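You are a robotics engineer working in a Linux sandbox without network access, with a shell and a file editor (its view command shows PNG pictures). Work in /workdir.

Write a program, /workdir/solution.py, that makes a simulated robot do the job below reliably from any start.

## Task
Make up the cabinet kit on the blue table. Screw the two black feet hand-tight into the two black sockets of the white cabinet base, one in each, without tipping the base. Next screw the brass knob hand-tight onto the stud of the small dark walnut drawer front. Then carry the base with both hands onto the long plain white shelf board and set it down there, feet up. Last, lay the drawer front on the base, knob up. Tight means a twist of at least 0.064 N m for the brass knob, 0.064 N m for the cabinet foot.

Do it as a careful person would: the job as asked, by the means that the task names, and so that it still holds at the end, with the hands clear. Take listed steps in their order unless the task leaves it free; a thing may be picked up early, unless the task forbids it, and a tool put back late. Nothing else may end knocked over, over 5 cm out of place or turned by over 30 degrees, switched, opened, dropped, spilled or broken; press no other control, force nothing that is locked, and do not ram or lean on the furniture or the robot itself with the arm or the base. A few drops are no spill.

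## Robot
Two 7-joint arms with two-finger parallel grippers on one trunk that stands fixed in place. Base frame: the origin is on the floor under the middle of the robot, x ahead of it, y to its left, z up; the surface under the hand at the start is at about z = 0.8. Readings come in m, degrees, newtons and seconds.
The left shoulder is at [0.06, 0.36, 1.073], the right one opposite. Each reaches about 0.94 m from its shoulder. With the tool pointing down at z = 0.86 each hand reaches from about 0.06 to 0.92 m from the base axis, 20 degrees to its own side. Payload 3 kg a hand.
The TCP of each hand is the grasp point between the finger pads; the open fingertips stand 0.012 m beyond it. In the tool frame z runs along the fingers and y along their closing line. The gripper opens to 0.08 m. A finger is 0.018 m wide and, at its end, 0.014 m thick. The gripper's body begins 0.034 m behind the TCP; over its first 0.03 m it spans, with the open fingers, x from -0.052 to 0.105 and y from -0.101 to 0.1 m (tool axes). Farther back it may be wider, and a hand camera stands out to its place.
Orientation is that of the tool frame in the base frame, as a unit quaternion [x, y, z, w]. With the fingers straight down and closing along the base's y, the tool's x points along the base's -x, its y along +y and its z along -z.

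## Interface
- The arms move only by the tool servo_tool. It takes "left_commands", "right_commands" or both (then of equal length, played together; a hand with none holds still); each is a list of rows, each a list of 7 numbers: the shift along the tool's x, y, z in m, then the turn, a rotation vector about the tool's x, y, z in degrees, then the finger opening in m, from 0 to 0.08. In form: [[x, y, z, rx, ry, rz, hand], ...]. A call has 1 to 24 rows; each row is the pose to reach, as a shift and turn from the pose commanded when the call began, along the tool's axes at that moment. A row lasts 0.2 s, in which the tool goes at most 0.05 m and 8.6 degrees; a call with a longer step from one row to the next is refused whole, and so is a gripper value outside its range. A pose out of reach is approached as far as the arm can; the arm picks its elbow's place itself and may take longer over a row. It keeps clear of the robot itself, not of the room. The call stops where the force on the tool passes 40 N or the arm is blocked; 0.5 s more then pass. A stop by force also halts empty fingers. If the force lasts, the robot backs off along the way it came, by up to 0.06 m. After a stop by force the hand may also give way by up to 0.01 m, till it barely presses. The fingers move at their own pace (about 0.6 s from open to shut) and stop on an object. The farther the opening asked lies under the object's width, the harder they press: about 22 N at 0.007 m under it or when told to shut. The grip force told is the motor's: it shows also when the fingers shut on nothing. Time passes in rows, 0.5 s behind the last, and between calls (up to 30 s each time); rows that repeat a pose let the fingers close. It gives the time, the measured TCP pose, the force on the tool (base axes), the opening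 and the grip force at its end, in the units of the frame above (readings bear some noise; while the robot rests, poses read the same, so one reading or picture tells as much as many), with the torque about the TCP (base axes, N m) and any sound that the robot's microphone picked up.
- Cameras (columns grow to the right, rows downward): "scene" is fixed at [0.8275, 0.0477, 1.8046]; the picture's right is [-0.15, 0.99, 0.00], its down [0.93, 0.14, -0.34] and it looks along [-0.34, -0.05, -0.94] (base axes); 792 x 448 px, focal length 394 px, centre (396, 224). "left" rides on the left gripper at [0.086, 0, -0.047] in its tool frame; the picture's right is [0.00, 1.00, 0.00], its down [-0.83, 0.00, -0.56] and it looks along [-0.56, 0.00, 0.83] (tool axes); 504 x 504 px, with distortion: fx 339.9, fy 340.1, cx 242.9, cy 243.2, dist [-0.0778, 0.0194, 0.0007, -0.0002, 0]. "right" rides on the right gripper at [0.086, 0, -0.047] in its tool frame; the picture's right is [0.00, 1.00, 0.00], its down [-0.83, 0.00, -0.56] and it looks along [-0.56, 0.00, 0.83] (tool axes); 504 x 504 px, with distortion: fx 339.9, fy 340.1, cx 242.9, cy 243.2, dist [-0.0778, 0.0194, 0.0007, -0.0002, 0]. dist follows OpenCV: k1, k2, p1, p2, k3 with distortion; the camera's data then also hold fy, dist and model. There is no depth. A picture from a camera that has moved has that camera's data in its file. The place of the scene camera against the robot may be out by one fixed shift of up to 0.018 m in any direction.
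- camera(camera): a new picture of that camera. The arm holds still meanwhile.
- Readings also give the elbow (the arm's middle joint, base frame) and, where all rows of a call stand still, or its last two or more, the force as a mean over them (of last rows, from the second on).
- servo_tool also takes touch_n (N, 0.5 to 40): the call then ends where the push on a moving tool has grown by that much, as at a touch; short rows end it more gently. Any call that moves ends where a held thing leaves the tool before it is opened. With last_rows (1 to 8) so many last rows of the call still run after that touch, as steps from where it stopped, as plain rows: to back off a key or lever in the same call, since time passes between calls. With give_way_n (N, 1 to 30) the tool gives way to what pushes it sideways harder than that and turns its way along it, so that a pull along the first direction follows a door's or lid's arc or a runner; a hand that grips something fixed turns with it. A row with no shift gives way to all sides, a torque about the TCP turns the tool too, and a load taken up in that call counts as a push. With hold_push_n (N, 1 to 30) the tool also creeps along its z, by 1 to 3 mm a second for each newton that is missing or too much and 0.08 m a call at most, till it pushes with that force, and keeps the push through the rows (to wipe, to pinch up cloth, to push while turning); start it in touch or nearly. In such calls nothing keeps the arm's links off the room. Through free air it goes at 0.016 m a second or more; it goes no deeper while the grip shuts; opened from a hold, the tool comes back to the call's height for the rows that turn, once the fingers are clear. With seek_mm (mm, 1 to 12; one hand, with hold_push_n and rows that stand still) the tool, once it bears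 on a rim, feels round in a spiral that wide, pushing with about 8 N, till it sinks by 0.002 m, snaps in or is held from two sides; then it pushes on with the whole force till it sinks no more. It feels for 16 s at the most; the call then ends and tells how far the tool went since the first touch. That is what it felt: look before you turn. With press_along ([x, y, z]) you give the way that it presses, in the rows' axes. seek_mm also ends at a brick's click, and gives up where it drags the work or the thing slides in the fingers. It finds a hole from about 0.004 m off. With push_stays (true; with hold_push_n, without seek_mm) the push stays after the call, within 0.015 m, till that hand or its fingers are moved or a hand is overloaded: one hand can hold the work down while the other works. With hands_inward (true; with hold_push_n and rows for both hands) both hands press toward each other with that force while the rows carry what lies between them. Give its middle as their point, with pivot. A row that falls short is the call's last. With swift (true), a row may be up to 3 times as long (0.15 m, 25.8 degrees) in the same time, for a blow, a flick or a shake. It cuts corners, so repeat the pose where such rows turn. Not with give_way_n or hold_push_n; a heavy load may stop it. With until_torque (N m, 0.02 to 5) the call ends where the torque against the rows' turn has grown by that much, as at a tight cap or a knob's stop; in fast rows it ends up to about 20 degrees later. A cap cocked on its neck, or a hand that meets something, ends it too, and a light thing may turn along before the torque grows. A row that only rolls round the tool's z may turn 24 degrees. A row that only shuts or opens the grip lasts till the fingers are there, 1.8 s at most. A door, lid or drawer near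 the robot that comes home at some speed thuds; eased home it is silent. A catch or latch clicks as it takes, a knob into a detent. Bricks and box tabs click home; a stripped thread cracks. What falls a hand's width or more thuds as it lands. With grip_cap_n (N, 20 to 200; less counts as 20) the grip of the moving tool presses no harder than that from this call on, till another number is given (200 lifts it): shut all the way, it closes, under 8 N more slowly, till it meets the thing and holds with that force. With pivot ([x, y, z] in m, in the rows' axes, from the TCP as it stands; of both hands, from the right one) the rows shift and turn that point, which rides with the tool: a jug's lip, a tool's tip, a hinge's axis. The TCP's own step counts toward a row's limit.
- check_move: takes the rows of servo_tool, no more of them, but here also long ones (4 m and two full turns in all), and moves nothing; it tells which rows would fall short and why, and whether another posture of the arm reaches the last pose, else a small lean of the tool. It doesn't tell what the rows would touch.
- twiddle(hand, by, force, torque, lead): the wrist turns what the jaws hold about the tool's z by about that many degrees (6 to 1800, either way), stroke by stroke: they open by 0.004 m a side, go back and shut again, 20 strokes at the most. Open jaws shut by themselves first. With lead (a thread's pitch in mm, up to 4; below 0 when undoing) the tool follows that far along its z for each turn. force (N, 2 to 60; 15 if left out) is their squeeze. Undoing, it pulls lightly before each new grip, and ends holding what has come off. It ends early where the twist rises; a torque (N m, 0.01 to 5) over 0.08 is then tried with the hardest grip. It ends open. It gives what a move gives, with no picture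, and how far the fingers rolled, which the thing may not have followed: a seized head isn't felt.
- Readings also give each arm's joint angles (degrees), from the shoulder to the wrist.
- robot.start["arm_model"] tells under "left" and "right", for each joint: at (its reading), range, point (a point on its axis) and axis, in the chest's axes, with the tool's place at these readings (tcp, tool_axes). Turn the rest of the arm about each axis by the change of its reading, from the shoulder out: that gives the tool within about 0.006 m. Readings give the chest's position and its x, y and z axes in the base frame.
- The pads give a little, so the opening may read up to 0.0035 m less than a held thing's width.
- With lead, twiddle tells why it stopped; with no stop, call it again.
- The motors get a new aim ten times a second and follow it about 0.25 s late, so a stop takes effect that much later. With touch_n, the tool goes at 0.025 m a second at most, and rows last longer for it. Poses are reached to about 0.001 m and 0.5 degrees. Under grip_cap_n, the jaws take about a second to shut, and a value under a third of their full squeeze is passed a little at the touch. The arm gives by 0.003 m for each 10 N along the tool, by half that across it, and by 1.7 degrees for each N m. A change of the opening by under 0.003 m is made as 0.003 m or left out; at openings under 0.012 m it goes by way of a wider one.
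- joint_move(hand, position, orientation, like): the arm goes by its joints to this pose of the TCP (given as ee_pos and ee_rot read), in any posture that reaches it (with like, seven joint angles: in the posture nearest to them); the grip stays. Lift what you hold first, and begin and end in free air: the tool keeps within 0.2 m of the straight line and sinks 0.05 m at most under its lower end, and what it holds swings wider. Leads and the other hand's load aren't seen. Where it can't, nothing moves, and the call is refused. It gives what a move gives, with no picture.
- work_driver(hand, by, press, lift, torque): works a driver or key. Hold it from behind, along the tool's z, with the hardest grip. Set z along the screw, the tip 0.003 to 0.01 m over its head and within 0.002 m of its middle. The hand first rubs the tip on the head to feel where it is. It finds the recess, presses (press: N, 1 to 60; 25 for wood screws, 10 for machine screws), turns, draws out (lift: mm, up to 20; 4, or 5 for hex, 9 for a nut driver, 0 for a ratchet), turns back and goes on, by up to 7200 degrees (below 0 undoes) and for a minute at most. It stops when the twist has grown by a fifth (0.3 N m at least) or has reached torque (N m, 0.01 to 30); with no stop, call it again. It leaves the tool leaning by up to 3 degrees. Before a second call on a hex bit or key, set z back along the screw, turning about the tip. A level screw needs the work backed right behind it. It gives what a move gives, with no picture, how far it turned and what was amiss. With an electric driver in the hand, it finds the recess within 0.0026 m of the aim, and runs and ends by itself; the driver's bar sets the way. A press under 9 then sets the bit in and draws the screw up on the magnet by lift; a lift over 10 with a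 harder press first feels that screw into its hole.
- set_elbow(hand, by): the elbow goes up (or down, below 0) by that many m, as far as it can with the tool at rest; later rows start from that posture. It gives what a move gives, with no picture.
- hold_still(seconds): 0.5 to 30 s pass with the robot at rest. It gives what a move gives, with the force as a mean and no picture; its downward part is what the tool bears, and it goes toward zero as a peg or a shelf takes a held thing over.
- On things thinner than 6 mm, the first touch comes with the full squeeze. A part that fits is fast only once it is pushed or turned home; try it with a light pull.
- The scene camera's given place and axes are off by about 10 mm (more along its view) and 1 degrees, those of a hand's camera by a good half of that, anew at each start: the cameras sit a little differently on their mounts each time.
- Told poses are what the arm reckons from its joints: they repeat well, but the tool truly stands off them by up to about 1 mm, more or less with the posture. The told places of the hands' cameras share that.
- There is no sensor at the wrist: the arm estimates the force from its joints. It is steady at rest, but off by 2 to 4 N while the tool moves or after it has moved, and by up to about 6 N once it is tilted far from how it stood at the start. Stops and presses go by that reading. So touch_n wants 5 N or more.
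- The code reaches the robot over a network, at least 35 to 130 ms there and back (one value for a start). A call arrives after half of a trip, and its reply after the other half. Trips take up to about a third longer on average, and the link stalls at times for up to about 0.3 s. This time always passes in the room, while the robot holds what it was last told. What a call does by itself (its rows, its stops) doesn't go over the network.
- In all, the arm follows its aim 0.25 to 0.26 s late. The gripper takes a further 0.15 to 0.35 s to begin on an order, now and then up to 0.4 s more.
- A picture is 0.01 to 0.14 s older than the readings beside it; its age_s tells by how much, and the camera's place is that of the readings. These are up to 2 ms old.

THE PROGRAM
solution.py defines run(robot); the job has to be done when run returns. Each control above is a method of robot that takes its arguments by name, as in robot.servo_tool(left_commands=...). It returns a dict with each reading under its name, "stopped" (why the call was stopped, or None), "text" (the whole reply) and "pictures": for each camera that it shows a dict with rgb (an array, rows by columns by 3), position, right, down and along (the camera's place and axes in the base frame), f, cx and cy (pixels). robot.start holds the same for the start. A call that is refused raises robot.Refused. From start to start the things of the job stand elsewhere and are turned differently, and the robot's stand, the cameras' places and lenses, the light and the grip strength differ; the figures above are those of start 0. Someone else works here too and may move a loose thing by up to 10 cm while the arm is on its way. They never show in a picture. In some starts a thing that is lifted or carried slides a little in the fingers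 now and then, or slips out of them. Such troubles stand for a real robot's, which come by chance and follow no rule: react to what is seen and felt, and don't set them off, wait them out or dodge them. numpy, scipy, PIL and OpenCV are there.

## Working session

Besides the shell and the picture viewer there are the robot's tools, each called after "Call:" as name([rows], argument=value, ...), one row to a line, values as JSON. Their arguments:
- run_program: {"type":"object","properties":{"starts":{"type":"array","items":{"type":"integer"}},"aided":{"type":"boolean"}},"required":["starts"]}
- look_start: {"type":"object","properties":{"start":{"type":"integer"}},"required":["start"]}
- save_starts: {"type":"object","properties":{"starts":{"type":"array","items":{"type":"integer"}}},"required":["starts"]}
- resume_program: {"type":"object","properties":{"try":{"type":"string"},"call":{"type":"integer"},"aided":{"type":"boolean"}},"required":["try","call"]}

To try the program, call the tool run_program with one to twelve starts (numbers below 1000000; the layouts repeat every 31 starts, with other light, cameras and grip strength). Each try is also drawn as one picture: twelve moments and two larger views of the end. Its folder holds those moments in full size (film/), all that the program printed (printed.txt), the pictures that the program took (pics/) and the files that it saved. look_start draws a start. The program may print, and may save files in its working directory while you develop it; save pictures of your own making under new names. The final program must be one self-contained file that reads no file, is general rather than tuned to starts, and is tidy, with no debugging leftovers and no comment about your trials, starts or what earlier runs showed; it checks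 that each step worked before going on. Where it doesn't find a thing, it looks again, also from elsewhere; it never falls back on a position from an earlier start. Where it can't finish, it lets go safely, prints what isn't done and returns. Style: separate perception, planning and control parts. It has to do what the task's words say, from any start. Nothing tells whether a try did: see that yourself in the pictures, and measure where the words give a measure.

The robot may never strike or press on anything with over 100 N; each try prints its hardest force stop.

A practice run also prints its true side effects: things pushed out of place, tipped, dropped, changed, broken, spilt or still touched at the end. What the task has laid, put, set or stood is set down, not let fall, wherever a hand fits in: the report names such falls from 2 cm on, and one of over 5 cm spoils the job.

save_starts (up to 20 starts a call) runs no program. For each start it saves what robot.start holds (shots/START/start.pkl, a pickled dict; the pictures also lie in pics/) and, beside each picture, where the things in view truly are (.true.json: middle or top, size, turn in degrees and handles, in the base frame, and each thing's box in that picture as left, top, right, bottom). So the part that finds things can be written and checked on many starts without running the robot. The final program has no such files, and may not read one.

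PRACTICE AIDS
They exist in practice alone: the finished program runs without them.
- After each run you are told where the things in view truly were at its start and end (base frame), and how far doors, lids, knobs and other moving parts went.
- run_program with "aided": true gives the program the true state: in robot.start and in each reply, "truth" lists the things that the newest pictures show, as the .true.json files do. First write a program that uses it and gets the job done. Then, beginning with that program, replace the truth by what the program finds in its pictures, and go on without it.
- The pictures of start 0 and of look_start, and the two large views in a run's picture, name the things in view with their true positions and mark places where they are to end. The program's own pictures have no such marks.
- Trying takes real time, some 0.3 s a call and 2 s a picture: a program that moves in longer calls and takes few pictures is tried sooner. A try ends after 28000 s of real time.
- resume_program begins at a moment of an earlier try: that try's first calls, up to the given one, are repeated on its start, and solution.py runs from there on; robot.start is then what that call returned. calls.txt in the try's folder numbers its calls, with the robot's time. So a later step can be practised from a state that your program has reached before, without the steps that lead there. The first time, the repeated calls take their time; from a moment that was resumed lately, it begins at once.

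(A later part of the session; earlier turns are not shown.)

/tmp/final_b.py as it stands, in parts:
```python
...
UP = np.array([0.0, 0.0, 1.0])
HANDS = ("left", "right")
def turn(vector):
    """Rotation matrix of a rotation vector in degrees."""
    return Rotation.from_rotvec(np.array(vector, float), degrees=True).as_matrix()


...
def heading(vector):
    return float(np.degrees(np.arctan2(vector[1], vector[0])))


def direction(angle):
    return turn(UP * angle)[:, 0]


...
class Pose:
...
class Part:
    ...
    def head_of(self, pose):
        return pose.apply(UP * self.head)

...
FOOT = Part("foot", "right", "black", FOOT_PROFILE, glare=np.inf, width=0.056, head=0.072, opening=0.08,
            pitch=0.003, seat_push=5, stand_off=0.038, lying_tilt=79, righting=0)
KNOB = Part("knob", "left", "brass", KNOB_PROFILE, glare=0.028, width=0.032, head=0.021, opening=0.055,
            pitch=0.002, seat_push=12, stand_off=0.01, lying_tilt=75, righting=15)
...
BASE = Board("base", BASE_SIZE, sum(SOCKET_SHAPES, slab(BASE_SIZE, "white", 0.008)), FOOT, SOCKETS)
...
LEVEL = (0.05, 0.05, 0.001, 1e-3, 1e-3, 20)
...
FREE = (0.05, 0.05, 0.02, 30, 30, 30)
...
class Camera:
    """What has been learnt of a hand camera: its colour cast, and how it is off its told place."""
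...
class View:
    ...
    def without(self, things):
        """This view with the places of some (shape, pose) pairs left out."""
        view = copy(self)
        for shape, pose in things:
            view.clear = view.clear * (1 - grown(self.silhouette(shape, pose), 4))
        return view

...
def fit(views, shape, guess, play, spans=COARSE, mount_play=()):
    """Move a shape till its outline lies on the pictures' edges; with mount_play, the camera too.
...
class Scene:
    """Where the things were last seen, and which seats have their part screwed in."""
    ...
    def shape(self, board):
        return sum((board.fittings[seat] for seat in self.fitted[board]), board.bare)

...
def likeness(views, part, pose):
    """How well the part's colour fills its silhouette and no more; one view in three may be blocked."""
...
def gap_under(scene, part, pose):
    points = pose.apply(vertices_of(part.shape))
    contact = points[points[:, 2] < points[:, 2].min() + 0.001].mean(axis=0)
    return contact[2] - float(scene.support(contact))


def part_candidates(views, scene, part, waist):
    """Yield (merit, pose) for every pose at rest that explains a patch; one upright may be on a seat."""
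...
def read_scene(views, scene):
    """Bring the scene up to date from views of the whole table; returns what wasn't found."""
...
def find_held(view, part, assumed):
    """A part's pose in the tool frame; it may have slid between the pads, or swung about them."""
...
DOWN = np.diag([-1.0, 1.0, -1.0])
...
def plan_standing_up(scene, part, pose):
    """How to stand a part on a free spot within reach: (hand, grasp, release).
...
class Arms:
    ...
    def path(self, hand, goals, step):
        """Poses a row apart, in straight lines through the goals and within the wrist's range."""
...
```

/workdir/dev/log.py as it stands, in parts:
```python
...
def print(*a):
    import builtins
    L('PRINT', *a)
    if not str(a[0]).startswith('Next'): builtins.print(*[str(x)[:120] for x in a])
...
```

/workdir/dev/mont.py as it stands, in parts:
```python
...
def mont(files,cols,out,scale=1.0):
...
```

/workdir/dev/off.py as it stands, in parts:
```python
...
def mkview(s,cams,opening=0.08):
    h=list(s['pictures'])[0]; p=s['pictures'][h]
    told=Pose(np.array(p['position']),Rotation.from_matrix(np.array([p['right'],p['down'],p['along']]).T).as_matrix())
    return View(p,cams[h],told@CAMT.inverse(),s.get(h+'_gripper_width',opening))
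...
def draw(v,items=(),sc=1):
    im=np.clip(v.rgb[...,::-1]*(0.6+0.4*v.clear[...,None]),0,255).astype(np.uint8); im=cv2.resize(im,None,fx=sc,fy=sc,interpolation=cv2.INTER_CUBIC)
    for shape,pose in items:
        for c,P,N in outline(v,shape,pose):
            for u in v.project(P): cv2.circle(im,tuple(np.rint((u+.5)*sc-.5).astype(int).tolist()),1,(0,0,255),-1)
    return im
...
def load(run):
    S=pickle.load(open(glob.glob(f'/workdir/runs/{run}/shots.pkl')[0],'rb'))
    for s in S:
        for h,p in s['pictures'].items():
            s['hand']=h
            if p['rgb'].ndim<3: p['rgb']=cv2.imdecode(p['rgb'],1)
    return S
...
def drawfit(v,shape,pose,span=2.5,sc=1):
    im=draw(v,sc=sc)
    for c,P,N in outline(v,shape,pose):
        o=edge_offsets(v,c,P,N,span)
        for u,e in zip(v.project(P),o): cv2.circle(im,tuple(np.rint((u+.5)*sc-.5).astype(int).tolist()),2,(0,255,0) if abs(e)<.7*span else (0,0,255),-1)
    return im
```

```bash
cd /workdir && cat dev/off.py dev/log.py dev/build.sh dev/topple.py dev/knobdrop.py dev/ed.py; ls runs/054_start31101 runs/054_start31101/pics | head -20; ls runs/054_start31101/pics | wc -l; head -30 runs/054_start31101/printed.txt
```

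```text
import sys,pickle,time,glob; sys.path.insert(0,'/workdir/dev')
import numpy as np
np.set_printoptions(precision=4,suppress=True,linewidth=170)
for f in sorted(glob.glob('/workdir/src/[a-e]_*.py')): exec(compile(open(f).read(),f,'exec'))
from mont import mont
CAMT=Pose(np.array([0.0858,0,-0.0478]),np.array([[0,1,0],[-0.8268,0,-0.5625],[-0.5625,0,0.8268]]).T)
def mkview(s,cams,opening=0.08):
    h=list(s['pictures'])[0]; p=s['pictures'][h]
    told=Pose(np.array(p['position']),Rotation.from_matrix(np.array([p['right'],p['down'],p['along']]).T).as_matrix())
    return View(p,cams[h],told@CAMT.inverse(),s.get(h+'_gripper_width',opening))
def tp(s,name):
    return [level_pose(t['centre'],t['foot_top_z'][0],t['yaw']) for t in s['truth'] if name in t['name']]
def draw(v,items=(),sc=1):
    im=np.clip(v.rgb[...,::-1]*(0.6+0.4*v.clear[...,None]),0,255).astype(np.uint8); im=cv2.resize(im,None,fx=sc,fy=sc,interpolation=cv2.INTER_CUBIC)
    for shape,pose in items:
        for c,P,N in outline(v,shape,pose):
            for u in v.project(P): cv2.circle(im,tuple(np.rint((u+.5)*sc-.5).astype(int).tolist()),1,(0,0,255),-1)
    return im
def classes(v):
    im=np.full(v.rgb.shape,(200,0,200),np.uint8)
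    for n,c in dict(table=(200,120,60),white=(255,255,255),black=(0,0,0),walnut=(30,60,140),brass=(0,220,255)).items(): im[v.masks[n]>0]=c
    im[(v.masks['white']*v.masks['black'])>0]=128
    return im
def load(run):
    S=pickle.load(open(glob.glob(f'/workdir/runs/{run}/shots.pkl')[0],'rb'))
    for s in S:
        for h,p in s['pictures'].items():
            s['hand']=h
            if p['rgb'].ndim<3: p['rgb']=cv2.imdecode(p['rgb'],1)
    return S
def view(s,cams):
    h=s['hand']
    if h+'_ee_pos' not in s: return mkview(s,cams)
    return View(s['pictures'][h],cams[h],Pose(np.array(s[h+'_ee_pos']),Rotation.from_quat(s[h+'_ee_rot']).as_matrix()),s[h+'_gripper_width'])
def relief_im(sc,extra=()):
    r=sc.relief(); im=cv2.applyColorMap(((r-0.8)/0.125*255).clip(0,255).astype(np.uint8),cv2.COLORMAP_VIRIDIS); im=cv2.resize(im,None,fx=2,fy=2,interpolation=cv2.INTER_NEAREST)
    for pts,col in extra:
        for p in np.reshape(pts,(-1,3)): cv2.circle(im,(int((p[1]-MAP_Y[0])/CELL*2+1),int((p[0]-MAP_X[0])/CELL*2+1)),1,col,-1)
    return im
def report(sc,S):
    T={}
    for s in S:
        for t in s['truth']: T[(t['name'],tuple(t['centre']))]=t
    out=[]
    for b,p in sc.poses.items():
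        t=[t for t in T.values() if b.name in t['name']]
        out.append(f"{b.name} {((p.p[:2]-t[-1]['centre'][:2])*1000).round(1)} {wrap(p.yaw-t[-1]['yaw'],180):.1f} z{p.p[2]:.3f}" if t else f"{b.name} {p.p} {p.yaw:.1f} tilt {p.tilt:.1f}")
    for part,ps in sc.loose.items():
        for p in ps:
            c=p.apply(UP*part.profile[-1][1]/2); ts=[t for t in T.values() if part.name in t['name']]
            out.append(f"{part.name} {((c-min(ts,key=lambda t:apart(t['centre'],c))['centre'])*1000).round(1) if ts else c} tilt {p.tilt:.0f}")
    print(' | '.join(out))
def replay(run,upto=6):
    S=load(run); c={h:Camera() for h in HANDS}; V=[view(s,c) for s in S[:upto]]; sc=Scene(); read_scene(V,sc); return S,c,sc
def truths(s,*names):
    return [(t['name'].split()[-1],t['centre'],t['yaw'],t.get('tilt'),t.get('foot_top_z')) for t in s['truth'] if any(n in t['name'] for n in names) and 'yaw' in t]
def drawfit(v,shape,pose,span=2.5,sc=1):
    im=draw(v,sc=sc)
    for c,P,N in outline(v,shape,pose):
        o=edge_offsets(v,c,P,N,span)
        for u,e in zip(v.project(P),o): cv2.circle(im,tuple(np.rint((u+.5)*sc-.5).astype(int).tolist()),2,(0,255,0) if abs(e)<.7*span else (0,0,255),-1)
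    return im


import pickle, time as _time
np.set_printoptions(precision=4, suppress=True, linewidth=200)
SHOTS, LOG, TRUTH, SEEN = [], [], {}, []
def L(*a): LOG.append(' '.join(str(x) for x in a))
def mm(v): return (np.asarray(v) * 1000).round(1)
def _note(r):
    if r.get('truth'):
        names = {t['name'] for t in r['truth']}
        for n in names:
            new = [t for t in r['truth'] if t['name'] == n]
            key = lambda t: (t.get('centre'), t.get('yaw'), t.get('tilt'))
            for t in new:
                if n.split()[-1] in ('base', 'front', 'foot', 'knob', 'shelf') and 'goal' not in n and key(t) not in SEEN:
                    L('      truth', n.split()[-1], *key(t)); SEEN.append(key(t))
            TRUTH[n] = new
def true(name): return [t for n, ts in TRUTH.items() if name in n and 'goal' not in n for t in ts]
def _look(self, hand):
    r = self.robot.camera(camera=hand); _note(r); N[0] += 1
    picture = r["pictures"][hand]
    SHOTS.append({**{k: v for k, v in self.readings.items() if k.startswith(hand) or k == 'time'}, 'truth': r.get('truth', []),
                  'pictures': {hand: {**picture, 'rgb': cv2.imencode('.png', np.asarray(picture['rgb']))[1]}}})
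    L(f'  [{N[0]}] shot', len(SHOTS) - 1, hand)
    return View(picture, self.cameras[hand], self.tool(hand), self.width(hand))
Arms.look = _look
N = [0]
_servo = Arms.servo
def servo(self, rows, **o):
    try: return _servo(self, rows, **o)
    finally:
        r = self.readings; _note(r); N[0] += 1
        L(f'  [{N[0]}] t', r['time'], len(list(rows.values())[0]), {k: v for k, v in o.items() if k in ('touch_n', 'hold_push_n')} or '', *[f"{h[0]} {r[h+'_ee_pos']} roll {roll_of(h, self.tool(h)):.0f}/{self.roll(h):.0f} lean {180-self.tool(h).tilt:.1f} F {r[h+'_ft_force']} Tz {self.twist(h)} w {self.width(h)}" for h in rows], f'span {self.span():.4f}' if o.get('hands_inward') else '', ('TOUCH' if 'as was asked' in (r['stopped'] or '') else (r['stopped'] or '')[:200]))
Arms.servo = servo
_fa = find_again
def find_again(views, name, shape, guesses, play=LEVEL):
    try: pose = _fa(views, name, shape, guesses, play)
    except Setback:
        pose, score = max((fit(views, shape, guess, play) for guess in guesses), key=lambda found: found[1])
        L('    AGAIN FAILED', name, round(score, 2), mm(pose.p - guesses[0].p)); raise
    q, score = fit(views, shape, pose, play, FINE)
    ts = true(name if name != 'socket' else 'base')
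    if name == 'knob' and shape is not KNOB.shape: ts = true('drawer')
    t = min(ts, key=lambda t: apart(t['centre'], pose.p)) if ts and play is not FREE else None
    L('    again', name.split()[-1], round(score, 2), 'dz', mm(q.p - guesses[0].p)[2], *(('err', mm(pose.p - t['centre'])[:2], round(wrap(pose.yaw - t['yaw'], 180), 1) if play is LEVEL else '') if t else ()))
    return pose
_fb = Job.follow_board
def follow_board(self, board, guesses):
    a = _fb(self, board, guesses); L('    turned', round(a, 1), 'Tz', self.arms.twist(self.load.hand)); return a
Job.follow_board = follow_board
_fh = find_held
def find_held(view, part, assumed):
    h = _fh(view, part, assumed); p = view.tool @ h
    ts = true(part.name); t = min(ts, key=lambda t: apart(t['centre'], p.p)) if ts else None
    L('    held', mm(h.p - assumed.p), 'tilt', round(p.tilt, 1), *(('err', mm(p.p - [*t['centre'][:2], t['foot_top_z'][0]]), t.get('tilt')) if t else ()))
    return h
_fg = find_hanging
def find_hanging(view, shape, assumed):
    h = _fg(view, shape, assumed); L('    held', mm(h.p - assumed.p), 'tilt', round((view.tool @ h).tilt, 1), 'front'); return h
_fs = find_seat
def find_seat(view, scene, board, seat):
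    p = _fs(view, scene, board, seat); ts = true(board.name)
    if ts:
        b = level_pose(ts[0]['centre'], 0.8, ts[0]['yaw']); q = min((b.apply(s) for s in board.seats), key=lambda q: apart(q, p))
        L('    seat err', mm(p - q), 'by board', mm(scene.seat(board, seat).p - q))
    else: L('    seat-board', mm(p - scene.seat(board, seat).p))
    return p
_td = Arms.touch_down
def touch_down(self, hand, z):
    h = _td(self, hand, z); L('    touch', mm(h)); return h
Arms.touch_down = touch_down
_rs = read_scene
def read_scene(views, scene):
    t = _time.process_time(); m = _rs(views, scene)
    L('  scene', [x.name for x in m], round(_time.process_time() - t, 1), 's', *[f"| {b.name} {p.p} {p.yaw:.1f} tilt {p.tilt:.1f}" for b, p in scene.poses.items()], *[f"| {k.name} {p.p} tilt {p.tilt:.0f} like {likeness(views, k, p):.2f}" for k, ps in scene.loose.items() for p in ps])
    return m
def _wrap(name):
    f = getattr(Job, name)
    def g(self, *a, **k):
        L(name, *[getattr(x, 'name', x) for x in a if isinstance(x, (Board, Part, str, int, float))])
        try: r = f(self, *a, **k)
        except Setback as e: L('SETBACK in', name, e); raise
        if name == 'is_attached': L('    ->', r)
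        if name == 'tighten' and true(a[0].name): L('    rel', [round((true(a[0].name)[0]['yaw'] - t['yaw']) % 360) for t in true(a[0].part.name)])
        return r
    setattr(Job, name, g)
for _n in 'survey take bring set_down release let_go fit_part stand_up mate is_attached wind tighten retighten arrange drag swing carry_base move_front route_to'.split(): _wrap(_n)
_run = run
def print(*a):
    import builtins
    L('PRINT', *a)
    if not str(a[0]).startswith('Next'): builtins.print(*[str(x)[:120] for x in a])
def run(robot):
    try: _run(robot)
    finally:
        pickle.dump(SHOTS, open('shots.pkl', 'wb')); open('log.txt', 'w').write('\n'.join(LOG) + '\n')
#!/bin/bash
# usage: build.sh [dev tails...]
cd /workdir; cat src/[a-e]_*.py "$@" > solution.py; python3 -m py_compile solution.py && wc -l solution.py; rm -rf __pycache__
python3 dev/names.py
MAX_ROUNDS = 11
_survey = Job.survey
def survey(self, thorough):
    _survey(self, thorough)
    if getattr(self, 'toppled', 0): return
    self.toppled = 1
    rng = np.random.default_rng(int(self.scene.poses[FRONT].yaw * 1000) % 100000)
    for part, pose, lean in ((FOOT, self.scene.loose[FOOT][0], 25), (KNOB, self.scene.loose[KNOB][0], 50)):
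        grasp = plan_grasp(self.scene, part, pose)
        around = Surroundings(self.scene.relief(pose))
        while True:
            way = rng.uniform(0, 360); sign = rng.choice([0, 180])
            grasp = tool_pose(part.head_of(pose), way + sign, -lean / 2 * direction(way + 90))
            edge = pose.p + direction(way) * part.profile[0][0]
            goal = grasp.turned(lean * direction(way + 90), edge).shifted(UP * 0.003)
            if reaches(part.hand, goal) and grasp_freedom(around, part.hand, part, grasp) and around.freedom(goal.apply(hand_points(part.opening))): break
        self.take(part.hand, part, part.shape, pose, grasp)
        self.arms.move(part.hand, grasp.shifted(UP * 0.008), goal.shifted(UP * 0.005), goal)
        self.release()
    _survey(self, thorough)
Job.survey = survey
def carry_base(self): raise SystemExit
Job.carry_base = carry_base
_run2 = run
def run(robot):
    with suppress(SystemExit): _run2(robot)
# drops the knob (and then goes on with the knob step only)
MAX_ROUNDS = 9
_steps = Job.steps_left
def steps_left(self): return [s for s in _steps(self) if 'knob' in s[0]]
Job.steps_left = steps_left
_bring = Job.bring
DROPS = [0]
def bring(self, goal, facing=0.0):
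    load = self.load
    if DROPS[0] < 1 and load.part is KNOB:
        DROPS[0] += 1
        rng = np.random.default_rng(int(abs(self.scene.poses[FRONT].yaw) * 1000) % 100000 + 1)
        route = plan_route(self.scene.relief(load.home), load.hand, self.arms.tool(load.hand), goal, load_of(load.shape, load.held, load.part.width), facing)
        k = int(len(route) * rng.uniform(0.25, 0.8)); end = route[k]
        if load.home.tilt < 1: end = end.turned(45 * rng.choice([-1, 1]) * end.R[:, 1], end.p).shifted(UP * 0.02)
        self.arms.move(load.hand, *route[:k], end, step=0.02)
        self.arms.grip(load.hand, 0.055); self.arms.move(load.hand, end.shifted(UP * 0.05)); self.arms.grip(load.hand, 0)
        raise Setback("TEST DROP")
    return _bring(self, goal, facing)
Job.bring = bring
A='/workdir/src/a_head.py';B='/workdir/src/b_perception.py';C='/workdir/src/c_planning.py';D='/workdir/src/d_control.py';E='/workdir/src/e_job.py';LOGF='/workdir/dev/log.py'
def sub(f,a,b):
    s=open(f).read(); assert s.count(a)==1,(f,a,s.count(a)); open(f,'w').write(s.replace(a,b))
def block(f,start,end,new):
    s=open(f).read(); i=s.index(start); j=s.index(end,i) if end else len(s); open(f,'w').write(s[:i]+new+s[j:])
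runs/054_start31101:
calls.txt
film
film.png
pics
printed.txt
solution.py

runs/054_start31101/pics:
000_left.json
000_left.png
000_right.json
000_right.png
000_scene.json
000_scene.png
002_left.json
002_left.png
003_right.json
003_right.png
006_left.json
718
Next: screw in a foot of the base.
The foot is tight: the arm feels 0.6 N m.
Next: screw in a foot of the base.
The foot is tight: the base turns along.
Next: screw in a foot of the base.
Setback: stopped in row 1 (right hand): the held thing left the tool; the commanded pose is now the measured one
Next: screw in a foot of the base.
Setback: the foot is not where it was
Setback: not found: foot
Setback: not found: foot
Setback: not found: foot
Setback: not found: foot
Setback: not found: foot
Next: screw in a foot of the base.
Setback: the foot is not where it was
Setback: not found: foot
Setback: not found: foot
Setback: not found: foot
Setback: not found: foot
Setback: not found: foot
Setback: not found: foot
Setback: not found: foot
Setback: not found: foot
Setback: not found: foot
Setback: not found: foot
Setback: not found: foot
Setback: not found: foot
Setback: not found: foot
Setback: not found: foot
Setback: not found: foot
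```

View /workdir/runs/054_start31304/film.png

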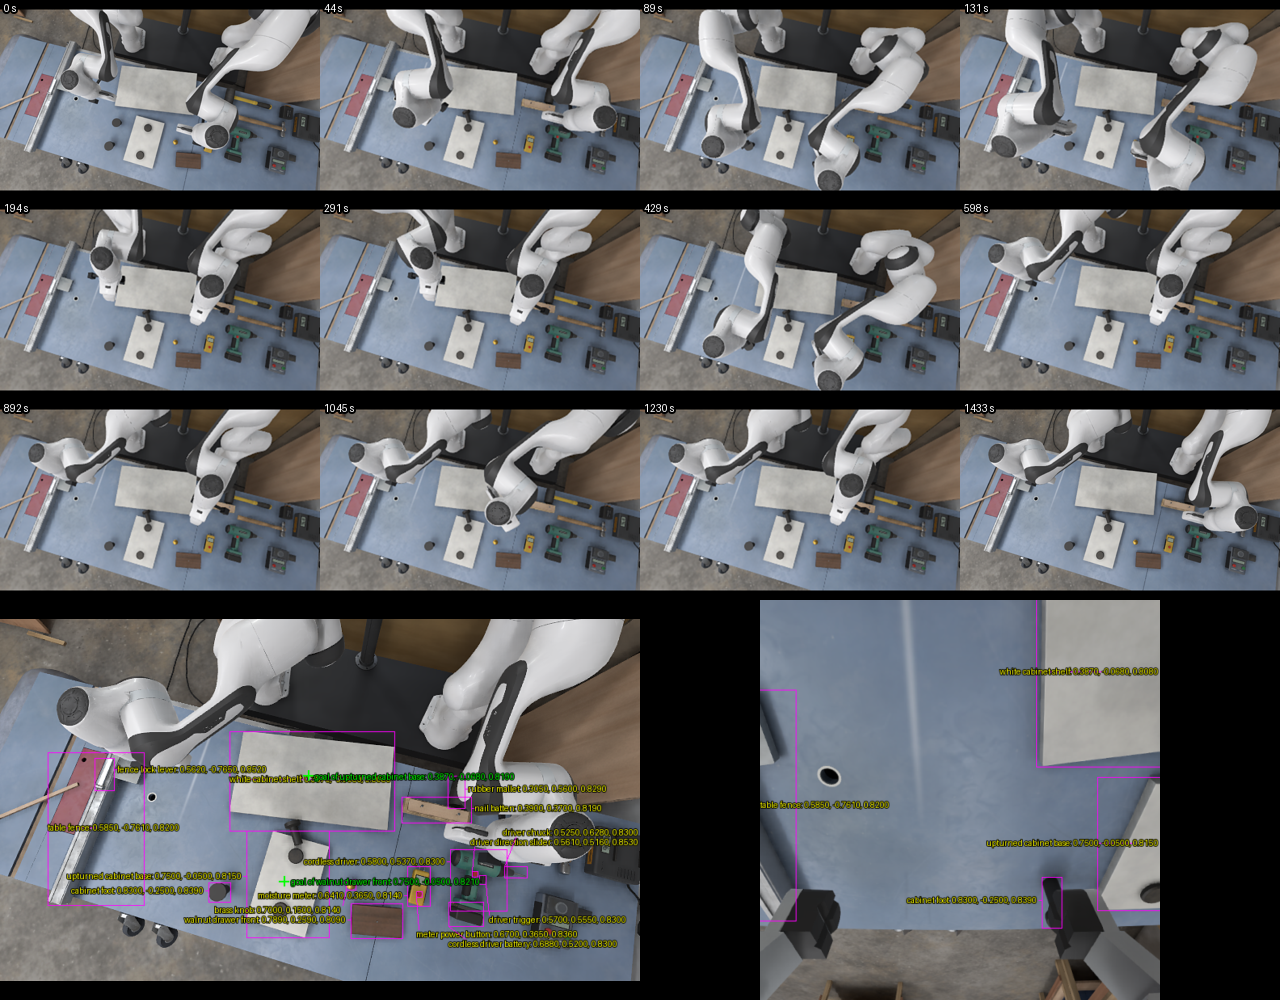

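```bash
cd /workdir && cat runs/054_start31304/pics/002_left.json; sed -n 1,75p runs/054_start31304/calls.txt | cut -c1-150; cat dev/mont.py
```

```text
{"position": [0.4546, 0.2001, 1.3076], "right": [-0.0002, 1.0, -0.0017], "down": [1.0, 0.0002, 0.0069], "along": [0.0069, -0.0017, -1.0], "f": 339.9, "cx": 242.9, "cy": 243.2, "fy": 340.1, "dist": [-0.0778, 0.0194, 0.0007, -0.0002, 0], "model": "radial", "age_s": 0.025}1 2.5 s servo_tool
2 2.6 s camera
3 3.3 s camera
4 6.3 s servo_tool
5 6.4 s camera
6 6.4 s camera
7 10.6 s servo_tool
8 10.6 s camera
9 10.7 s camera
10 21.6 s servo_tool
11 21.7 s camera
12 24.4 s servo_tool
13 26.1 s servo_tool
14 27.1 s servo_tool
15 27.1 s camera
16 28.8 s servo_tool
17 28.8 s camera
18 30.5 s servo_tool
19 30.6 s camera
20 32.0 s servo_tool
21 32.1 s camera
22 33.4 s servo_tool
23 33.4 s camera
24 34.3 s servo_tool
25 34.3 s camera
26 35.2 s servo_tool
27 35.2 s camera
28 37.1 s servo_tool
29 38.2 s servo_tool
30 44.4 s servo_tool
31 47.3 s servo_tool
32 49.4 s servo_tool
33 49.5 s camera
34 49.5 s camera
35 51.6 s servo_tool
36 51.7 s camera
37 51.7 s camera
38 55.9 s servo_tool
39 55.9 s camera
40 56.0 s camera
41 65.4 s servo_tool
42 69.3 s servo_tool
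43 69.4 s camera
44 74.8 s servo_tool
45 77.3 s servo_tool
46 79.4 s servo_tool
47 79.5 s camera
48 79.5 s camera
49 81.6 s servo_tool
50 81.7 s camera
51 81.7 s camera
52 86.0 s servo_tool
53 86.0 s camera
54 86.1 s camera
55 88.7 s servo_tool
56 88.7 s camera
57 88.8 s camera
58 91.7 s servo_tool
59 91.8 s camera
60 91.8 s camera
61 96.4 s servo_tool
62 96.4 s camera
63 96.5 s camera
64 114.9 s servo_tool
65 118.6 s servo_tool
66 118.7 s camera
67 124.0 s servo_tool
68 126.6 s servo_tool
69 128.7 s servo_tool
70 128.8 s camera
71 128.8 s camera
72 130.9 s servo_tool
73 130.9 s camera
74 131.0 s camera
75 135.2 s servo_tool
import sys,cv2,numpy as np
def mont(files,cols,out,scale=1.0):
    ims=[cv2.imread(f) if isinstance(f,str) else f for f in files]
    ims=[cv2.resize(i,None,fx=scale,fy=scale,interpolation=cv2.INTER_AREA if scale<1 else cv2.INTER_CUBIC) for i in ims]
    h=max(i.shape[0] for i in ims); w=max(i.shape[1] for i in ims)
    rows=(len(ims)+cols-1)//cols
    M=np.zeros((rows*h,cols*w,3),np.uint8)
    for k,i in enumerate(ims):
        M[(k//cols)*h:(k//cols)*h+i.shape[0],(k%cols)*w:(k%cols)*w+i.shape[1]]=i
    cv2.imwrite(out,M)
if __name__=='__main__':
    mont(sys.argv[4:],int(sys.argv[1]),sys.argv[2],float(sys.argv[3]))
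```

```bash
cd /workdir && cat >> dev/off.py <<'EOF'
import json,os
def loadpics(run):
    S=[]
    for f in sorted(glob.glob(f'/workdir/runs/{run}/pics/*.json'),key=lambda f:int(os.path.basename(f).split('_')[0])):
        n,h=os.path.basename(f)[:-5].split('_')
        if n=='000' or h=='scene': continue
        p=json.load(open(f)); p['rgb']=cv2.imread(f[:-4]+'png')[...,::-1].copy()
        S.append(dict(n=int(n),hand=h,pictures={h:p},truth=[]))
    return S
def picviews(run):
    S=loadpics(run); c={h:Camera() for h in HANDS}
    V=[mkview(s,c,0.045 if k<2 else 0.08) for k,s in enumerate(S[:6])]
    sc=Scene(); read_scene(V,sc); return {s['n']:s for s in S},c,sc
EOF
cat > dev/t38.py <<'EOF'
from off import *
S,c,sc=picviews('054_start31304')
print({h:(x.placed,x.aimed,x.mount.p) for h,x in c.items()})
print([(b.name,p.p,p.yaw) for b,p in sc.poses.items()],[(p.p,p.tilt) for p in sc.loose[FOOT]])
V=[mkview(S[n],c) for n in (47,48,50,51,53,54,56,57,59,60,62,63)]
print(read_scene(V,sc))
for p in sc.loose[FOOT]: print(p.p,p.tilt,heading(p.axis),likeness(V,FOOT,p),gap_under(sc,FOOT,p))
p=[p for p in sc.loose[FOOT] if p.tilt>1][0]
q,s=fit(V,FOOT.shape,p,FREE); print('free',q.p,q.tilt,s,likeness(V,FOOT,q),FOOT.head_of(q),FOOT.head_of(p))
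ims=[]
for n in (43,66):
    v=mkview(S[n],c)
    a,s=fit([v],FOOT.shape,p,LEVEL); print(n,a.p-p.p,s)
    b,s=fit([v],FOOT.shape,q,LEVEL); print(n,b.p-q.p,s)
    ims+=[drawfit(v,FOOT.shape,a),drawfit(v,FOOT.shape,b)]
ims+=[draw(mkview(S[n],c,0.055)) for n in (25,27)]
mont(ims,3,'/tmp/m.png',0.8)
EOF
cd dev && python3 t38.py
```

```text
{'left': (True, True, array([-0.0041,  0.0033, -0.0007])), 'right': (True, True, array([0.0013, 0.0035, 0.0016]))}
[('shelf', array([ 0.3879, -0.0681,  0.8   ]), 98.57421848450078), ('base', array([ 0.7509, -0.0512,  0.8   ]), 179.92605278178002), ('drawer front', array([0.789 , 0.2593, 0.8   ]), 100.96235644395107)] [(array([ 0.6807, -0.2509,  0.8   ]), 0.0), (array([ 0.8305, -0.2511,  0.8   ]), 0.0)]Traceback (most recent call last):
  File "/workdir/dev/t38.py", line 5, in <module>
    V=[mkview(S[n],c) for n in (47,48,50,51,53,54,56,57,59,60,62,63)]
              ~^^^
KeyError: 50
```

View /tmp/m.png

```text
The path /tmp/m.png does not exist. Please provide a valid path.
```

```bash
cd /workdir && ls runs/054_start31304/pics/*.png | xargs -n1 basename | sort -n | head -60 | tr '\n' ' '; echo; ls runs/054_start31101/pics/*.png | xargs -n1 basename | sort -n | head -110 | tr '\n' ' '
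```

```text
000_left.png 000_right.png 000_scene.png 002_left.png 003_right.png 006_left.png 007_right.png 009_left.png 010_right.png 013_right.png 018_right.png 020_right.png 022_right.png 024_right.png 027_right.png 029_right.png 031_right.png 040_left.png 041_right.png 043_left.png 044_right.png 047_left.png 048_right.png 052_left.png 057_left.png 058_right.png 061_left.png 062_right.png 064_left.png 065_right.png 068_left.png 069_right.png 071_left.png 072_right.png 075_left.png 076_right.png 080_left.png 085_left.png 086_right.png 089_left.png 090_right.png 092_left.png 093_right.png 096_left.png 097_right.png 099_left.png 100_right.png 103_left.png 104_right.png 108_left.png 113_left.png 114_right.png 116_left.png 117_right.png 120_left.png 121_right.png 123_left.png 124_right.png 126_left.png 127_right.png 
000_left.png 000_right.png 000_scene.png 002_left.png 003_right.png 006_left.png 007_right.png 009_left.png 010_right.png 013_right.png 018_right.png 020_right.png 022_right.png 025_right.png 027_right.png 029_right.png 046_right.png 048_right.png 055_left.png 056_right.png 058_left.png 059_right.png 062_left.png 063_right.png 066_right.png 072_right.png 074_right.png 082_left.png 083_right.png 085_left.png 086_right.png 089_left.png 090_right.png 093_right.png 097_right.png 100_right.png 102_right.png 104_right.png 106_right.png 115_left.png 116_right.png 118_left.png 119_right.png 122_left.png 123_right.png 126_right.png 128_left.png 129_right.png 131_left.png 132_right.png 134_left.png 135_right.png 138_left.png 139_right.png 141_left.png 142_right.png 144_left.png 145_right.png 148_left.png 149_right.png 151_left.png 152_right.png 154_left.png 155_right.png 157_left.png 158_right.png 161_left.png 162_right.png 164_left.png 165_right.png 168_left.png 169_right.png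 171_left.png 172_right.png 174_left.png 175_right.png 177_left.png 178_right.png 180_left.png 181_right.png 184_left.png 185_right.png 188_left.png 189_right.png 191_left.png 192_right.png 194_left.png 195_right.png 197_left.png 198_right.png 200_left.png 201_right.png 204_left.png 205_right.png 208_left.png 209_right.png 211_left.png 212_right.png 214_left.png 215_right.png 217_left.png 218_right.png 220_left.png 221_right.png 223_left.png 225_right.png 228_left.png 229_right.png 231_left.png 232_right.png 
```

```bash
cd /workdir/dev && sed -i 's/(47,48,50,51,53,54,56,57,59,60,62,63)/(57,58,61,62,64,65,68,69,71,72,75,76)/; s/(43,66)/(52,80)/; s/(25,27)/(29,31)/' t38.py && python3 t38.py
```

```text
{'left': (True, True, array([-0.0041,  0.0033, -0.0007])), 'right': (True, True, array([0.0013, 0.0035, 0.0016]))}
[('shelf', array([ 0.3879, -0.0681,  0.8   ]), 98.57421848450078), ('base', array([ 0.7509, -0.0512,  0.8   ]), 179.92605278178002), ('drawer front', array([0.789 , 0.2593, 0.8   ]), 100.96235644395107)] [(array([ 0.6807, -0.2509,  0.8   ]), 0.0), (array([ 0.8305, -0.2511,  0.8   ]), 0.0)]
[]
[ 0.8304 -0.2508  0.8   ] 0.0 0.0 0.9041753 3.3306690738754696e-16
[ 0.6207 -0.0508  0.814 ] 79.0 -146.17874953361257 0.667569 0.0
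free [ 0.6214 -0.0504  0.8351] 96.0491868941122 0.8120184899845917 0.7713921 [ 0.562  -0.0902  0.8275] [ 0.5619 -0.0901  0.8277]
52 [ 0.0015 -0.0004  0.0005] 0.3023255813953488
52 [0.0003 0.001  0.0003] 0.45454545454545453
80 [ 0.0013 -0.0009  0.0003] 0.26744186046511625
80 [0.0001 0.001  0.0004] 0.48863636363636365
```

View /tmp/m.png

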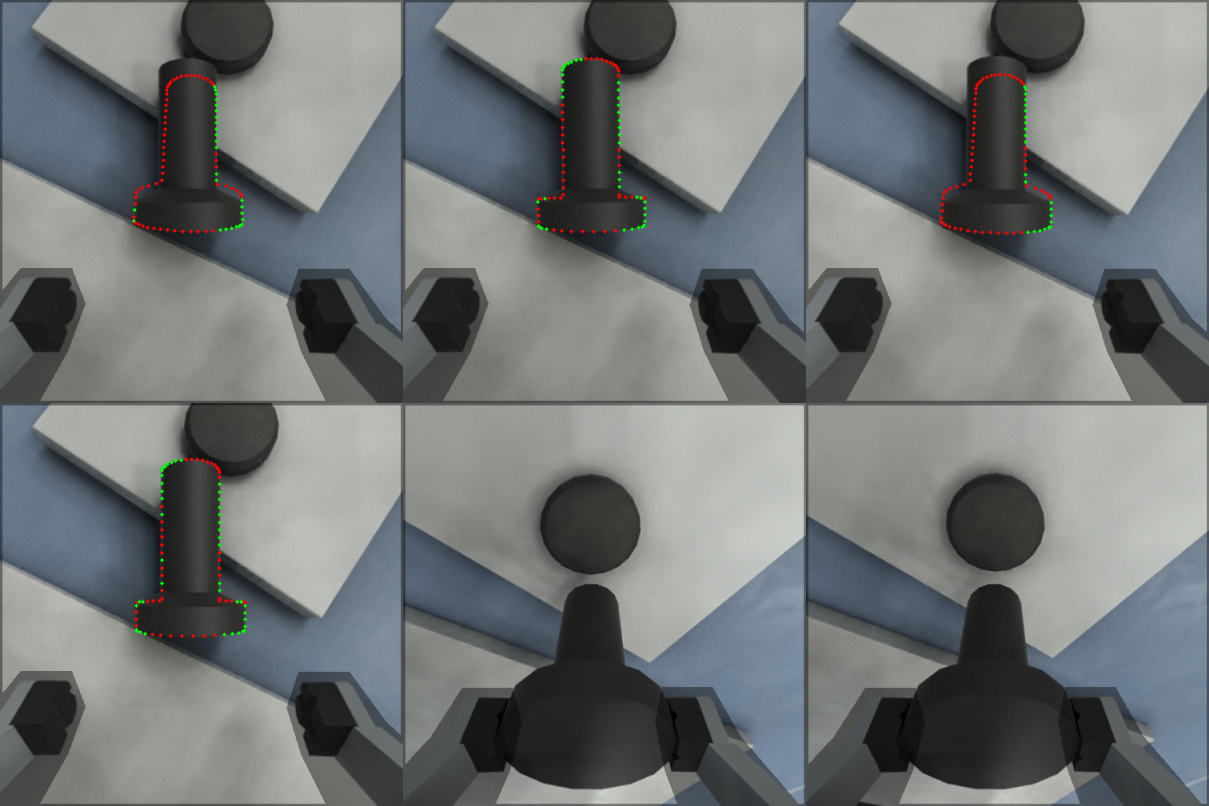

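```bash
cd /workdir/dev && cat > t39.py <<'EOF'
from off import *
S,c,sc=picviews('054_start31101')
V=[mkview(S[n],c) for n in (82,83,85,86,89,90)]
for seat in (0,1):
    sc.fitted[BASE]=[seat]; print(seat,read_scene(V,sc),sc.poses[BASE].p,sc.poses[BASE].yaw)
V=[mkview(S[n],c) for n in (128,129,131,132,134,135,138,139,141,142,144,145)]
print([m.name for m in read_scene(V,sc)])
best=[]
for way in range(0,360,45):
    R=turn(155*direction(way)); g=Pose(np.array([0.527,-0.267,0.847])-R[:,2]*0.039,R)
    q,s=fit(V,FOOT.shape,g,FREE); best.append((s,q)); print(way,q.p,round(q.tilt),round(heading(q.axis)),round(s,2),likeness(V,FOOT,q),FOOT.head_of(q),gap_under(sc,FOOT,q))
q=max(best,key=lambda x:x[0])[1]
fittings = [(sc.shape(board)[1:], pose) for board, pose in sc.poses.items()]
W=[v.without(fittings) for v in V]
for m,p in sorted(part_candidates(W,sc,FOOT,0),key=lambda x:-x[0])[:6]: print(m,p.p,p.tilt)
ims=[drawfit(mkview(S[n],c),FOOT.shape,q) for n in (126,204,129,135)]
ims+=[draw(mkview(S[n],c,0.055)) for n in (104,106)]
mont(ims,3,'/tmp/m.png',0.8)
sc.loose[FOOT]=[q]
pl=plan_standing_up(sc,FOOT,q); print(pl and (pl[0],pl[1].p,pl[1].tilt,pl[2].p,pl[2].tilt))
EOF
python3 t39.py
```

```text
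0 [] [ 0.6506 -0.1132  0.8   ] 88.75824666812053
1 [] [ 0.6506 -0.1132  0.8   ] -91.24175333187944
['foot']
0 [ 0.5423 -0.267   0.8817] 157 179 0.87 0.87396497 [ 0.5141 -0.2664  0.8154] -0.0009065163562180789
45 [ 0.5423 -0.267   0.8819] 157 179 0.87 0.8742782 [ 0.5141 -0.2664  0.8157] -0.0006897331365998127
90 [ 0.5422 -0.2669  0.8818] 157 179 0.87 0.8753013 [ 0.5141 -0.2664  0.8156] -0.0007704325859805294
135 [ 0.519  -0.2743  0.8637] 156 58 0.14 0.50469387 [ 0.5348 -0.2494  0.798 ] -0.01872951532821765
180 [ 0.5423 -0.2669  0.8816] 157 179 0.88 0.8763137 [ 0.5141 -0.2664  0.8154] -0.000971630464066009
225 [ 0.5424 -0.2668  0.8816] 157 179 0.87 0.87554437 [ 0.5141 -0.2664  0.8154] -0.0009360742269038935
270 [ 0.5423 -0.2668  0.8817] 157 179 0.88 0.8741979 [ 0.5141 -0.2665  0.8155] -0.000863365073723088
315 [ 0.5423 -0.2669  0.8818] 157 179 0.88 0.8742667 [ 0.5141 -0.2665  0.8156] -0.0007809673122791683
0.61555487 [ 0.5227 -0.2697  0.7993] 7.813395845762603e-07
0.56908196 [ 0.5219 -0.2599  0.8056] 1.4339249537433425e-06
0.56328434 [0.5204 0.466  0.8208] 90.22536869993543
0.5325486 [0.1814 0.2549 0.8028] 67.38540827010235
0.48183694 [ 0.9588 -0.1306  0.7998] 6.643437750737492e-08
0.4814234 [ 0.9342 -0.2906  0.8349] 103.92937164449582
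('right', array([ 0.5141, -0.2664,  0.8234]), 154.99999999999997, array([ 0.5562, -0.3146,  0.833 ]), 153.10668844972136)
```

View /tmp/m.png

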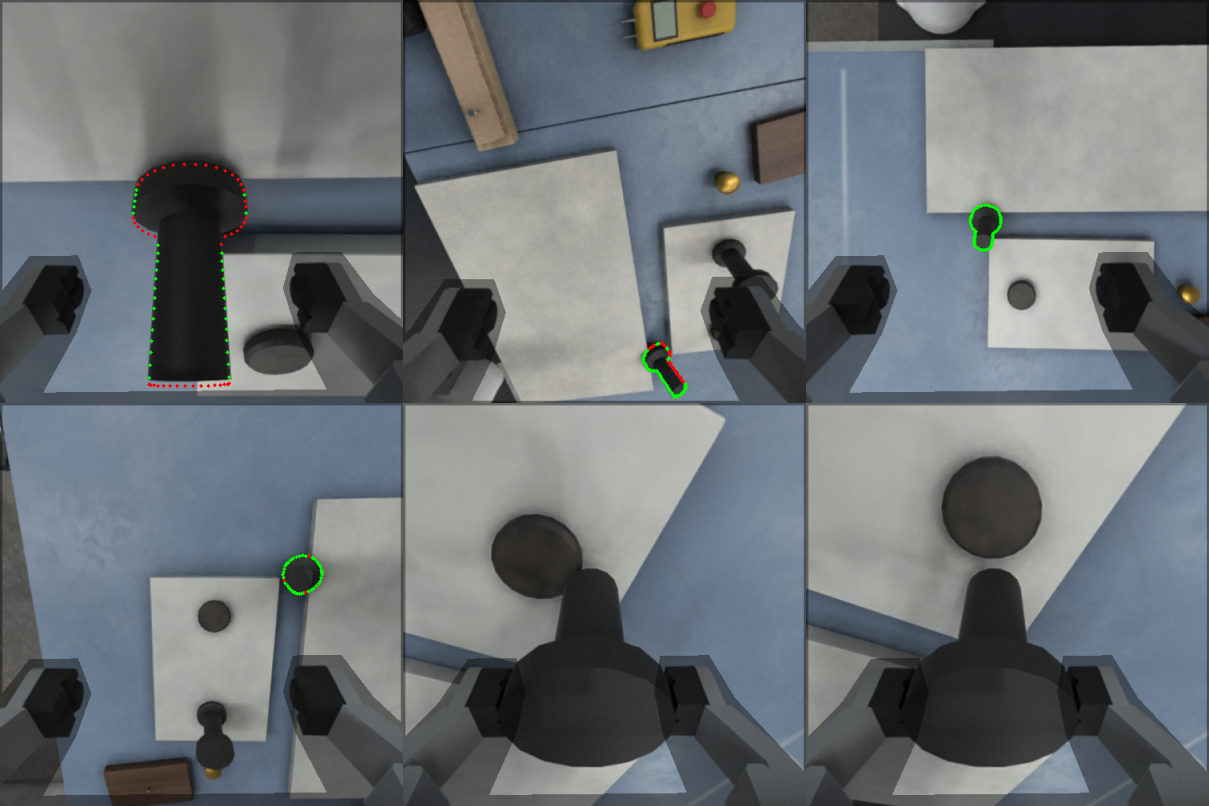

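```bash
cd /workdir/dev && cat > t40.py <<'EOF'
from off import *
for run in sys.argv[1:]:
    S,c,sc=picviews(run)
    print(run, [l.strip()[:60] for l in open(f'/workdir/runs/{run}/printed.txt') if 'Setback' in l][:3])
    out=[]
    for n,s in S.items():
        if n>330: break
        if s['pictures'][s['hand']]['position'][2]>1.02: 
            if out and out[-1]!='|': out.append('|')
            continue
        part=FOOT if s['hand']=='right' else KNOB
        v=mkview(s,c,part.width-0.002)
        assumed=Pose(UP*part.head,DOWN)
        try:
            h=find_held(v,part,assumed); hd=part.head_of(h)
            if np.linalg.norm(hd)<0.03: out.append(f"{n}{s['hand'][0]}:({hd[0]*1000:.0f},{hd[2]*1000:.0f};{180-h.tilt:.0f})")
        except Setback: pass
    print(' '.join(out))
EOF
python3 t40.py 054_start31101 054_start31304 054_start31202 054_start31035 054_start31169; sed -n 80,100p ../runs/054_start31101/calls.txt | tr '\n' ';'
```

```text
054_start31101 ['Setback: stopped in row 1 (right hand): the held thing left ', 'Setback: the foot is not where it was', 'Setback: not found: foot']
18r:(-1,12;1) 20r:(-1,12;1) 22r:(-2,12;1) 25r:(-1,12;1) 27r:(-1,12;1) 29r:(-1,12;1) 46r:(-2,0;1) 48r:(-2,0;0) | 74r:(-1,-0;0) | 97r:(-1,-0;0) 100r:(-1,0;0) 102r:(-1,-0;0) 104r:(-1,0;0) 106r:(-1,0;0) |
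054_start31304 ['Setback: stopped in row 4 (right hand): the held thing left ', 'Setback: the foot is not where it was', 'Setback: the foot is not where it was']
18r:(0,-0;0) 20r:(0,-0;0) 22r:(0,0;0) 24r:(0,-0;0) 27r:(0,0;0) 29r:(-1,4;0) 31r:(-1,4;0) |
054_start31202 ['Setback: stopped in row 4 (right hand): the held thing left ']
18r:(0,0;1) 20r:(-0,0;1) | 43r:(-0,-0;0) 45r:(-0,0;0) 47r:(0,-0;0) 50r:(-0,-0;0) 52r:(-0,0;0) 54r:(-0,-0;0) 71r:(-3,0;1) 73r:(-3,0;1) | 91r:(23,-11;17) 97r:(0,0;2) 99r:(0,0;2) | 120r:(-0,0;1) 122r:(-0,0;0) 124r:(-0,0;0) 127r:(-0,0;0) 129r:(-0,0;0) 131r:(-0,0;0) 146r:(-3,0;1) 148r:(-3,0;1) 150r:(-3,0;1) | 170l:(1,0;0) 172l:(1,0;0) 174l:(1,-0;1) 176l:(1,-0;0) 179l:(1,-0;0) 193l:(-0,-0;1) 195l:(-0,-0;0) 197l:(-1,-0;0) | 253l:(2,0;0) 255l:(2,-0;0) 257l:(2,-0;0) 259l:(2,-0;0) 261l:(2,0;1) 263l:(2,0;0) 265l:(2,0;0) 267l:(2,0;0) 269l:(2,-0;1) 272l:(2,0;0) 274l:(2,0;0) |
054_start31035 ['Setback: stopped in row 1 (left hand): the held thing left t', 'Setback: stopped in row 4 (left hand): the force on the tool']
18r:(1,0;1) 20r:(1,0;1) 22r:(1,-0;1) 25r:(1,-0;1) 27r:(1,-0;1) 29r:(1,-0;1) 31r:(1,-0;1) 49r:(-1,-0;0) 51r:(-1,-0;0) 54r:(-1,-0;0) | 78r:(-2,-0;1) 80r:(-2,-0;1) | 102r:(2,-0;1) 105r:(2,-0;1) 107r:(2,-0;1) 109r:(2,-0;1) 111r:(2,0;1) 113r:(2,0;1) 129r:(-2,0;1) 131r:(-2,0;1) 133r:(-2,0;1) | 153l:(1,0;1) 155l:(-1,21;1) | 175l:(0,0;1) 177l:(0,0;0) 179l:(0,0;1) 181l:(1,0;0) 184l:(1,-0;0) 198l:(0,0;0) 200l:(0,-0;0) 202l:(-0,-0;0) | 258l:(1,0;0) 260l:(1,0;1) 262l:(1,0;1) 264l:(1,0;0) 266l:(1,0;1) 268l:(1,0;0) 270l:(1,0;1) 272l:(1,-0;1) 275l:(1,0;1) 277l:(1,-0;0) 279l:(1,0;0) |
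054_start31169 ['Setback: stopped in row 4 (left hand): the held thing left t']
18r:(1,-0;1) 20r:(1,-0;1) 22r:(1,-0;1) 25r:(1,0;1) 27r:(1,-0;1) 29r:(1,0;1) 46r:(-2,-0;0) 48r:(-2,-0;0) 51r:(-2,-0;1) | 70r:(22,-12;14) 78r:(-2,-0;1) | 101r:(2,0;0) 104r:(1,0;0) 106r:(2,0;0) 108r:(2,-0;0) 110r:(1,-0;0) 112r:(2,-0;0) 128r:(-1,-0;0) 130r:(-0,-0;0) 132r:(-0,0;0) | 171l:(1,0;1) 173l:(2,0;0) 175l:(2,0;1) 177l:(15,10;0) 180l:(15,10;1) 182l:(15,11;1) | 204l:(1,-3;1) 205l:(-3,0;3) 207l:(1,-3;1) 209l:(1,-3;1) 211l:(1,-3;1) 213l:(1,-3;1) 215l:(1,-3;1) 217l:(1,-3;1) 220l:(1,-3;2) 222l:(1,-3;1) 224l:(1,-3;2) 226l:(1,-3;1) 228l:(1,-3;2) 230l:(1,-3;2) 232l:(1,-3;2) 234l:(1,-3;2) 236l:(0,-3;2) 238l:(1,-3;1) 240l:(0,-3;2) 242l:(0,-3;1) 245l:(1,-3;1) 247l:(1,-3;1) 249l:(1,-3;1) 251l:(1,-3;0) 253l:(1,-3;0) 255l:(1,-3;0) 262l:(0,0;1) 264l:(0,0;1) 266l:(0,0;1) 268l:(0,-0;1) 270l:(0,0;2) 272l:(0,0;2) 274l:(0,0;2) 276l:(0,0;2) 278l:(-0,0;2) 280l:(-0,0;2) 282l:(-0,0;2) 284l:(-0,0;2) 287l:(-0,0;2) 289l:(-0,0;2) 291l:(-0,0;1) 293l:(-0,0;1) 295l:(-0,0;1) 297l:(0,-0;1) 299l:(-0,-0;1) |
80 148.1 s servo_tool;81 148.2 s camera;82 149.8 s servo_tool;83 149.8 s camera;84 151.4 s servo_tool;85 151.4 s camera;86 152.8 s servo_tool;87 152.9 s camera;88 154.0 s servo_tool;89 157.8 s servo_tool;90 160.2 s servo_tool;91 161.4 s servo_tool;92 166.9 s servo_tool;93 169.4 s servo_tool;94 169.6 s camera;95 169.7 s camera;96 171.7 s servo_tool;97 171.8 s camera;98 171.9 s camera;99 176.1 s servo_tool;100 176.2 s camera;
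```

```bash
cd /workdir && nproc && for f in runs/*/log.txt; do n=$(grep -E '^  scene' $f | grep -E '(foot|knob) \[[^]]*\] tilt [1-9]' | wc -l); m=$(grep -E "^  scene \['" $f | wc -l); [ $n -gt 0 -o $m -gt 0 ] && echo $f $n $m; done; grep -E '^  scene|shot|survey' runs/053_start201/log.txt | sed -n 1,24p | cut -c1-250; python3 - <<'EOF'
import pickle
S=pickle.load(open('/workdir/runs/053_start201/shots.pkl','rb'))
print([t for t in S[20]['truth'] if 'foot' in t['name']])
EOF
```

```text
2
runs/028_start52/log.txt 11 0
runs/028_start53/log.txt 11 0
runs/028_start54/log.txt 6 0
runs/028_start55/log.txt 3 0
runs/029_start87/log.txt 2 0
runs/030_start10/log.txt 5 4
runs/030_start13/log.txt 1 0
runs/030_start4/log.txt 3 0
runs/030_start6/log.txt 1 0
runs/030_start8/log.txt 2 0
runs/030_start9/log.txt 1 0
runs/031_start10/log.txt 2 0
runs/031_start13/log.txt 3 0
runs/031_start15/log.txt 0 18
runs/031_start8/log.txt 3 0
runs/031_start9/log.txt 3 0
runs/032_start16/log.txt 1 0
runs/032_start17/log.txt 1 0
runs/032_start19/log.txt 2 0
runs/032_start20/log.txt 1 0
runs/047_start5028/log.txt 0 15
runs/053_start133/log.txt 1 0
runs/053_start201/log.txt 3 0
survey
  [2] shot 0 left
  [3] shot 1 right
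  [5] shot 2 left
  [6] shot 3 right
  [8] shot 4 left
  [9] shot 5 right
  scene [] 6.2 s | shelf [ 0.361  -0.1392  0.8   ] 92.5 tilt 0.0 | base [ 0.7004 -0.101   0.8   ] 0.1 tilt 0.0 | drawer front [0.7639 0.2161 0.8   ] 84.4 tilt 0.0 | foot [ 0.6308 -0.3001  0.8   ] tilt 0 like 0.90 | foot [ 0.7798 -0.3     0.8   ] tilt
  [11] shot 6 right
  [15] shot 7 right
  [17] shot 8 right
survey
  [24] shot 9 left
  [25] shot 10 right
  [27] shot 11 left
  [28] shot 12 right
  [30] shot 13 left
  [31] shot 14 right
  scene [] 4.4 s | shelf [ 0.3608 -0.139   0.8   ] 92.5 tilt 0.0 | base [ 0.7002 -0.1008  0.8   ] 0.0 tilt 0.0 | drawer front [0.7637 0.2161 0.8   ] 84.5 tilt 0.0 | foot [ 0.7798 -0.2998  0.8   ] tilt 0 like 0.88 | foot [ 0.653  -0.3948  0.814 ] tilt
  [33] shot 15 right
survey
  [41] shot 16 left
  [42] shot 17 right
  [44] shot 18 left
[{'name': 'cabinet foot', 'centre': [0.78, -0.3, 0.839], 'size': [0.056, 0.056, 0.078], 'yaw': 90.0, 'tilt': 0, 'foot_top_z': [0.8, 0.878]}, {'name': 'cabinet foot', 'centre': [0.652, -0.404, 0.839], 'size': [0.056, 0.056, 0.078], 'yaw': 50.0, 'tilt': 0, 'foot_top_z': [0.8, 0.878]}]
```

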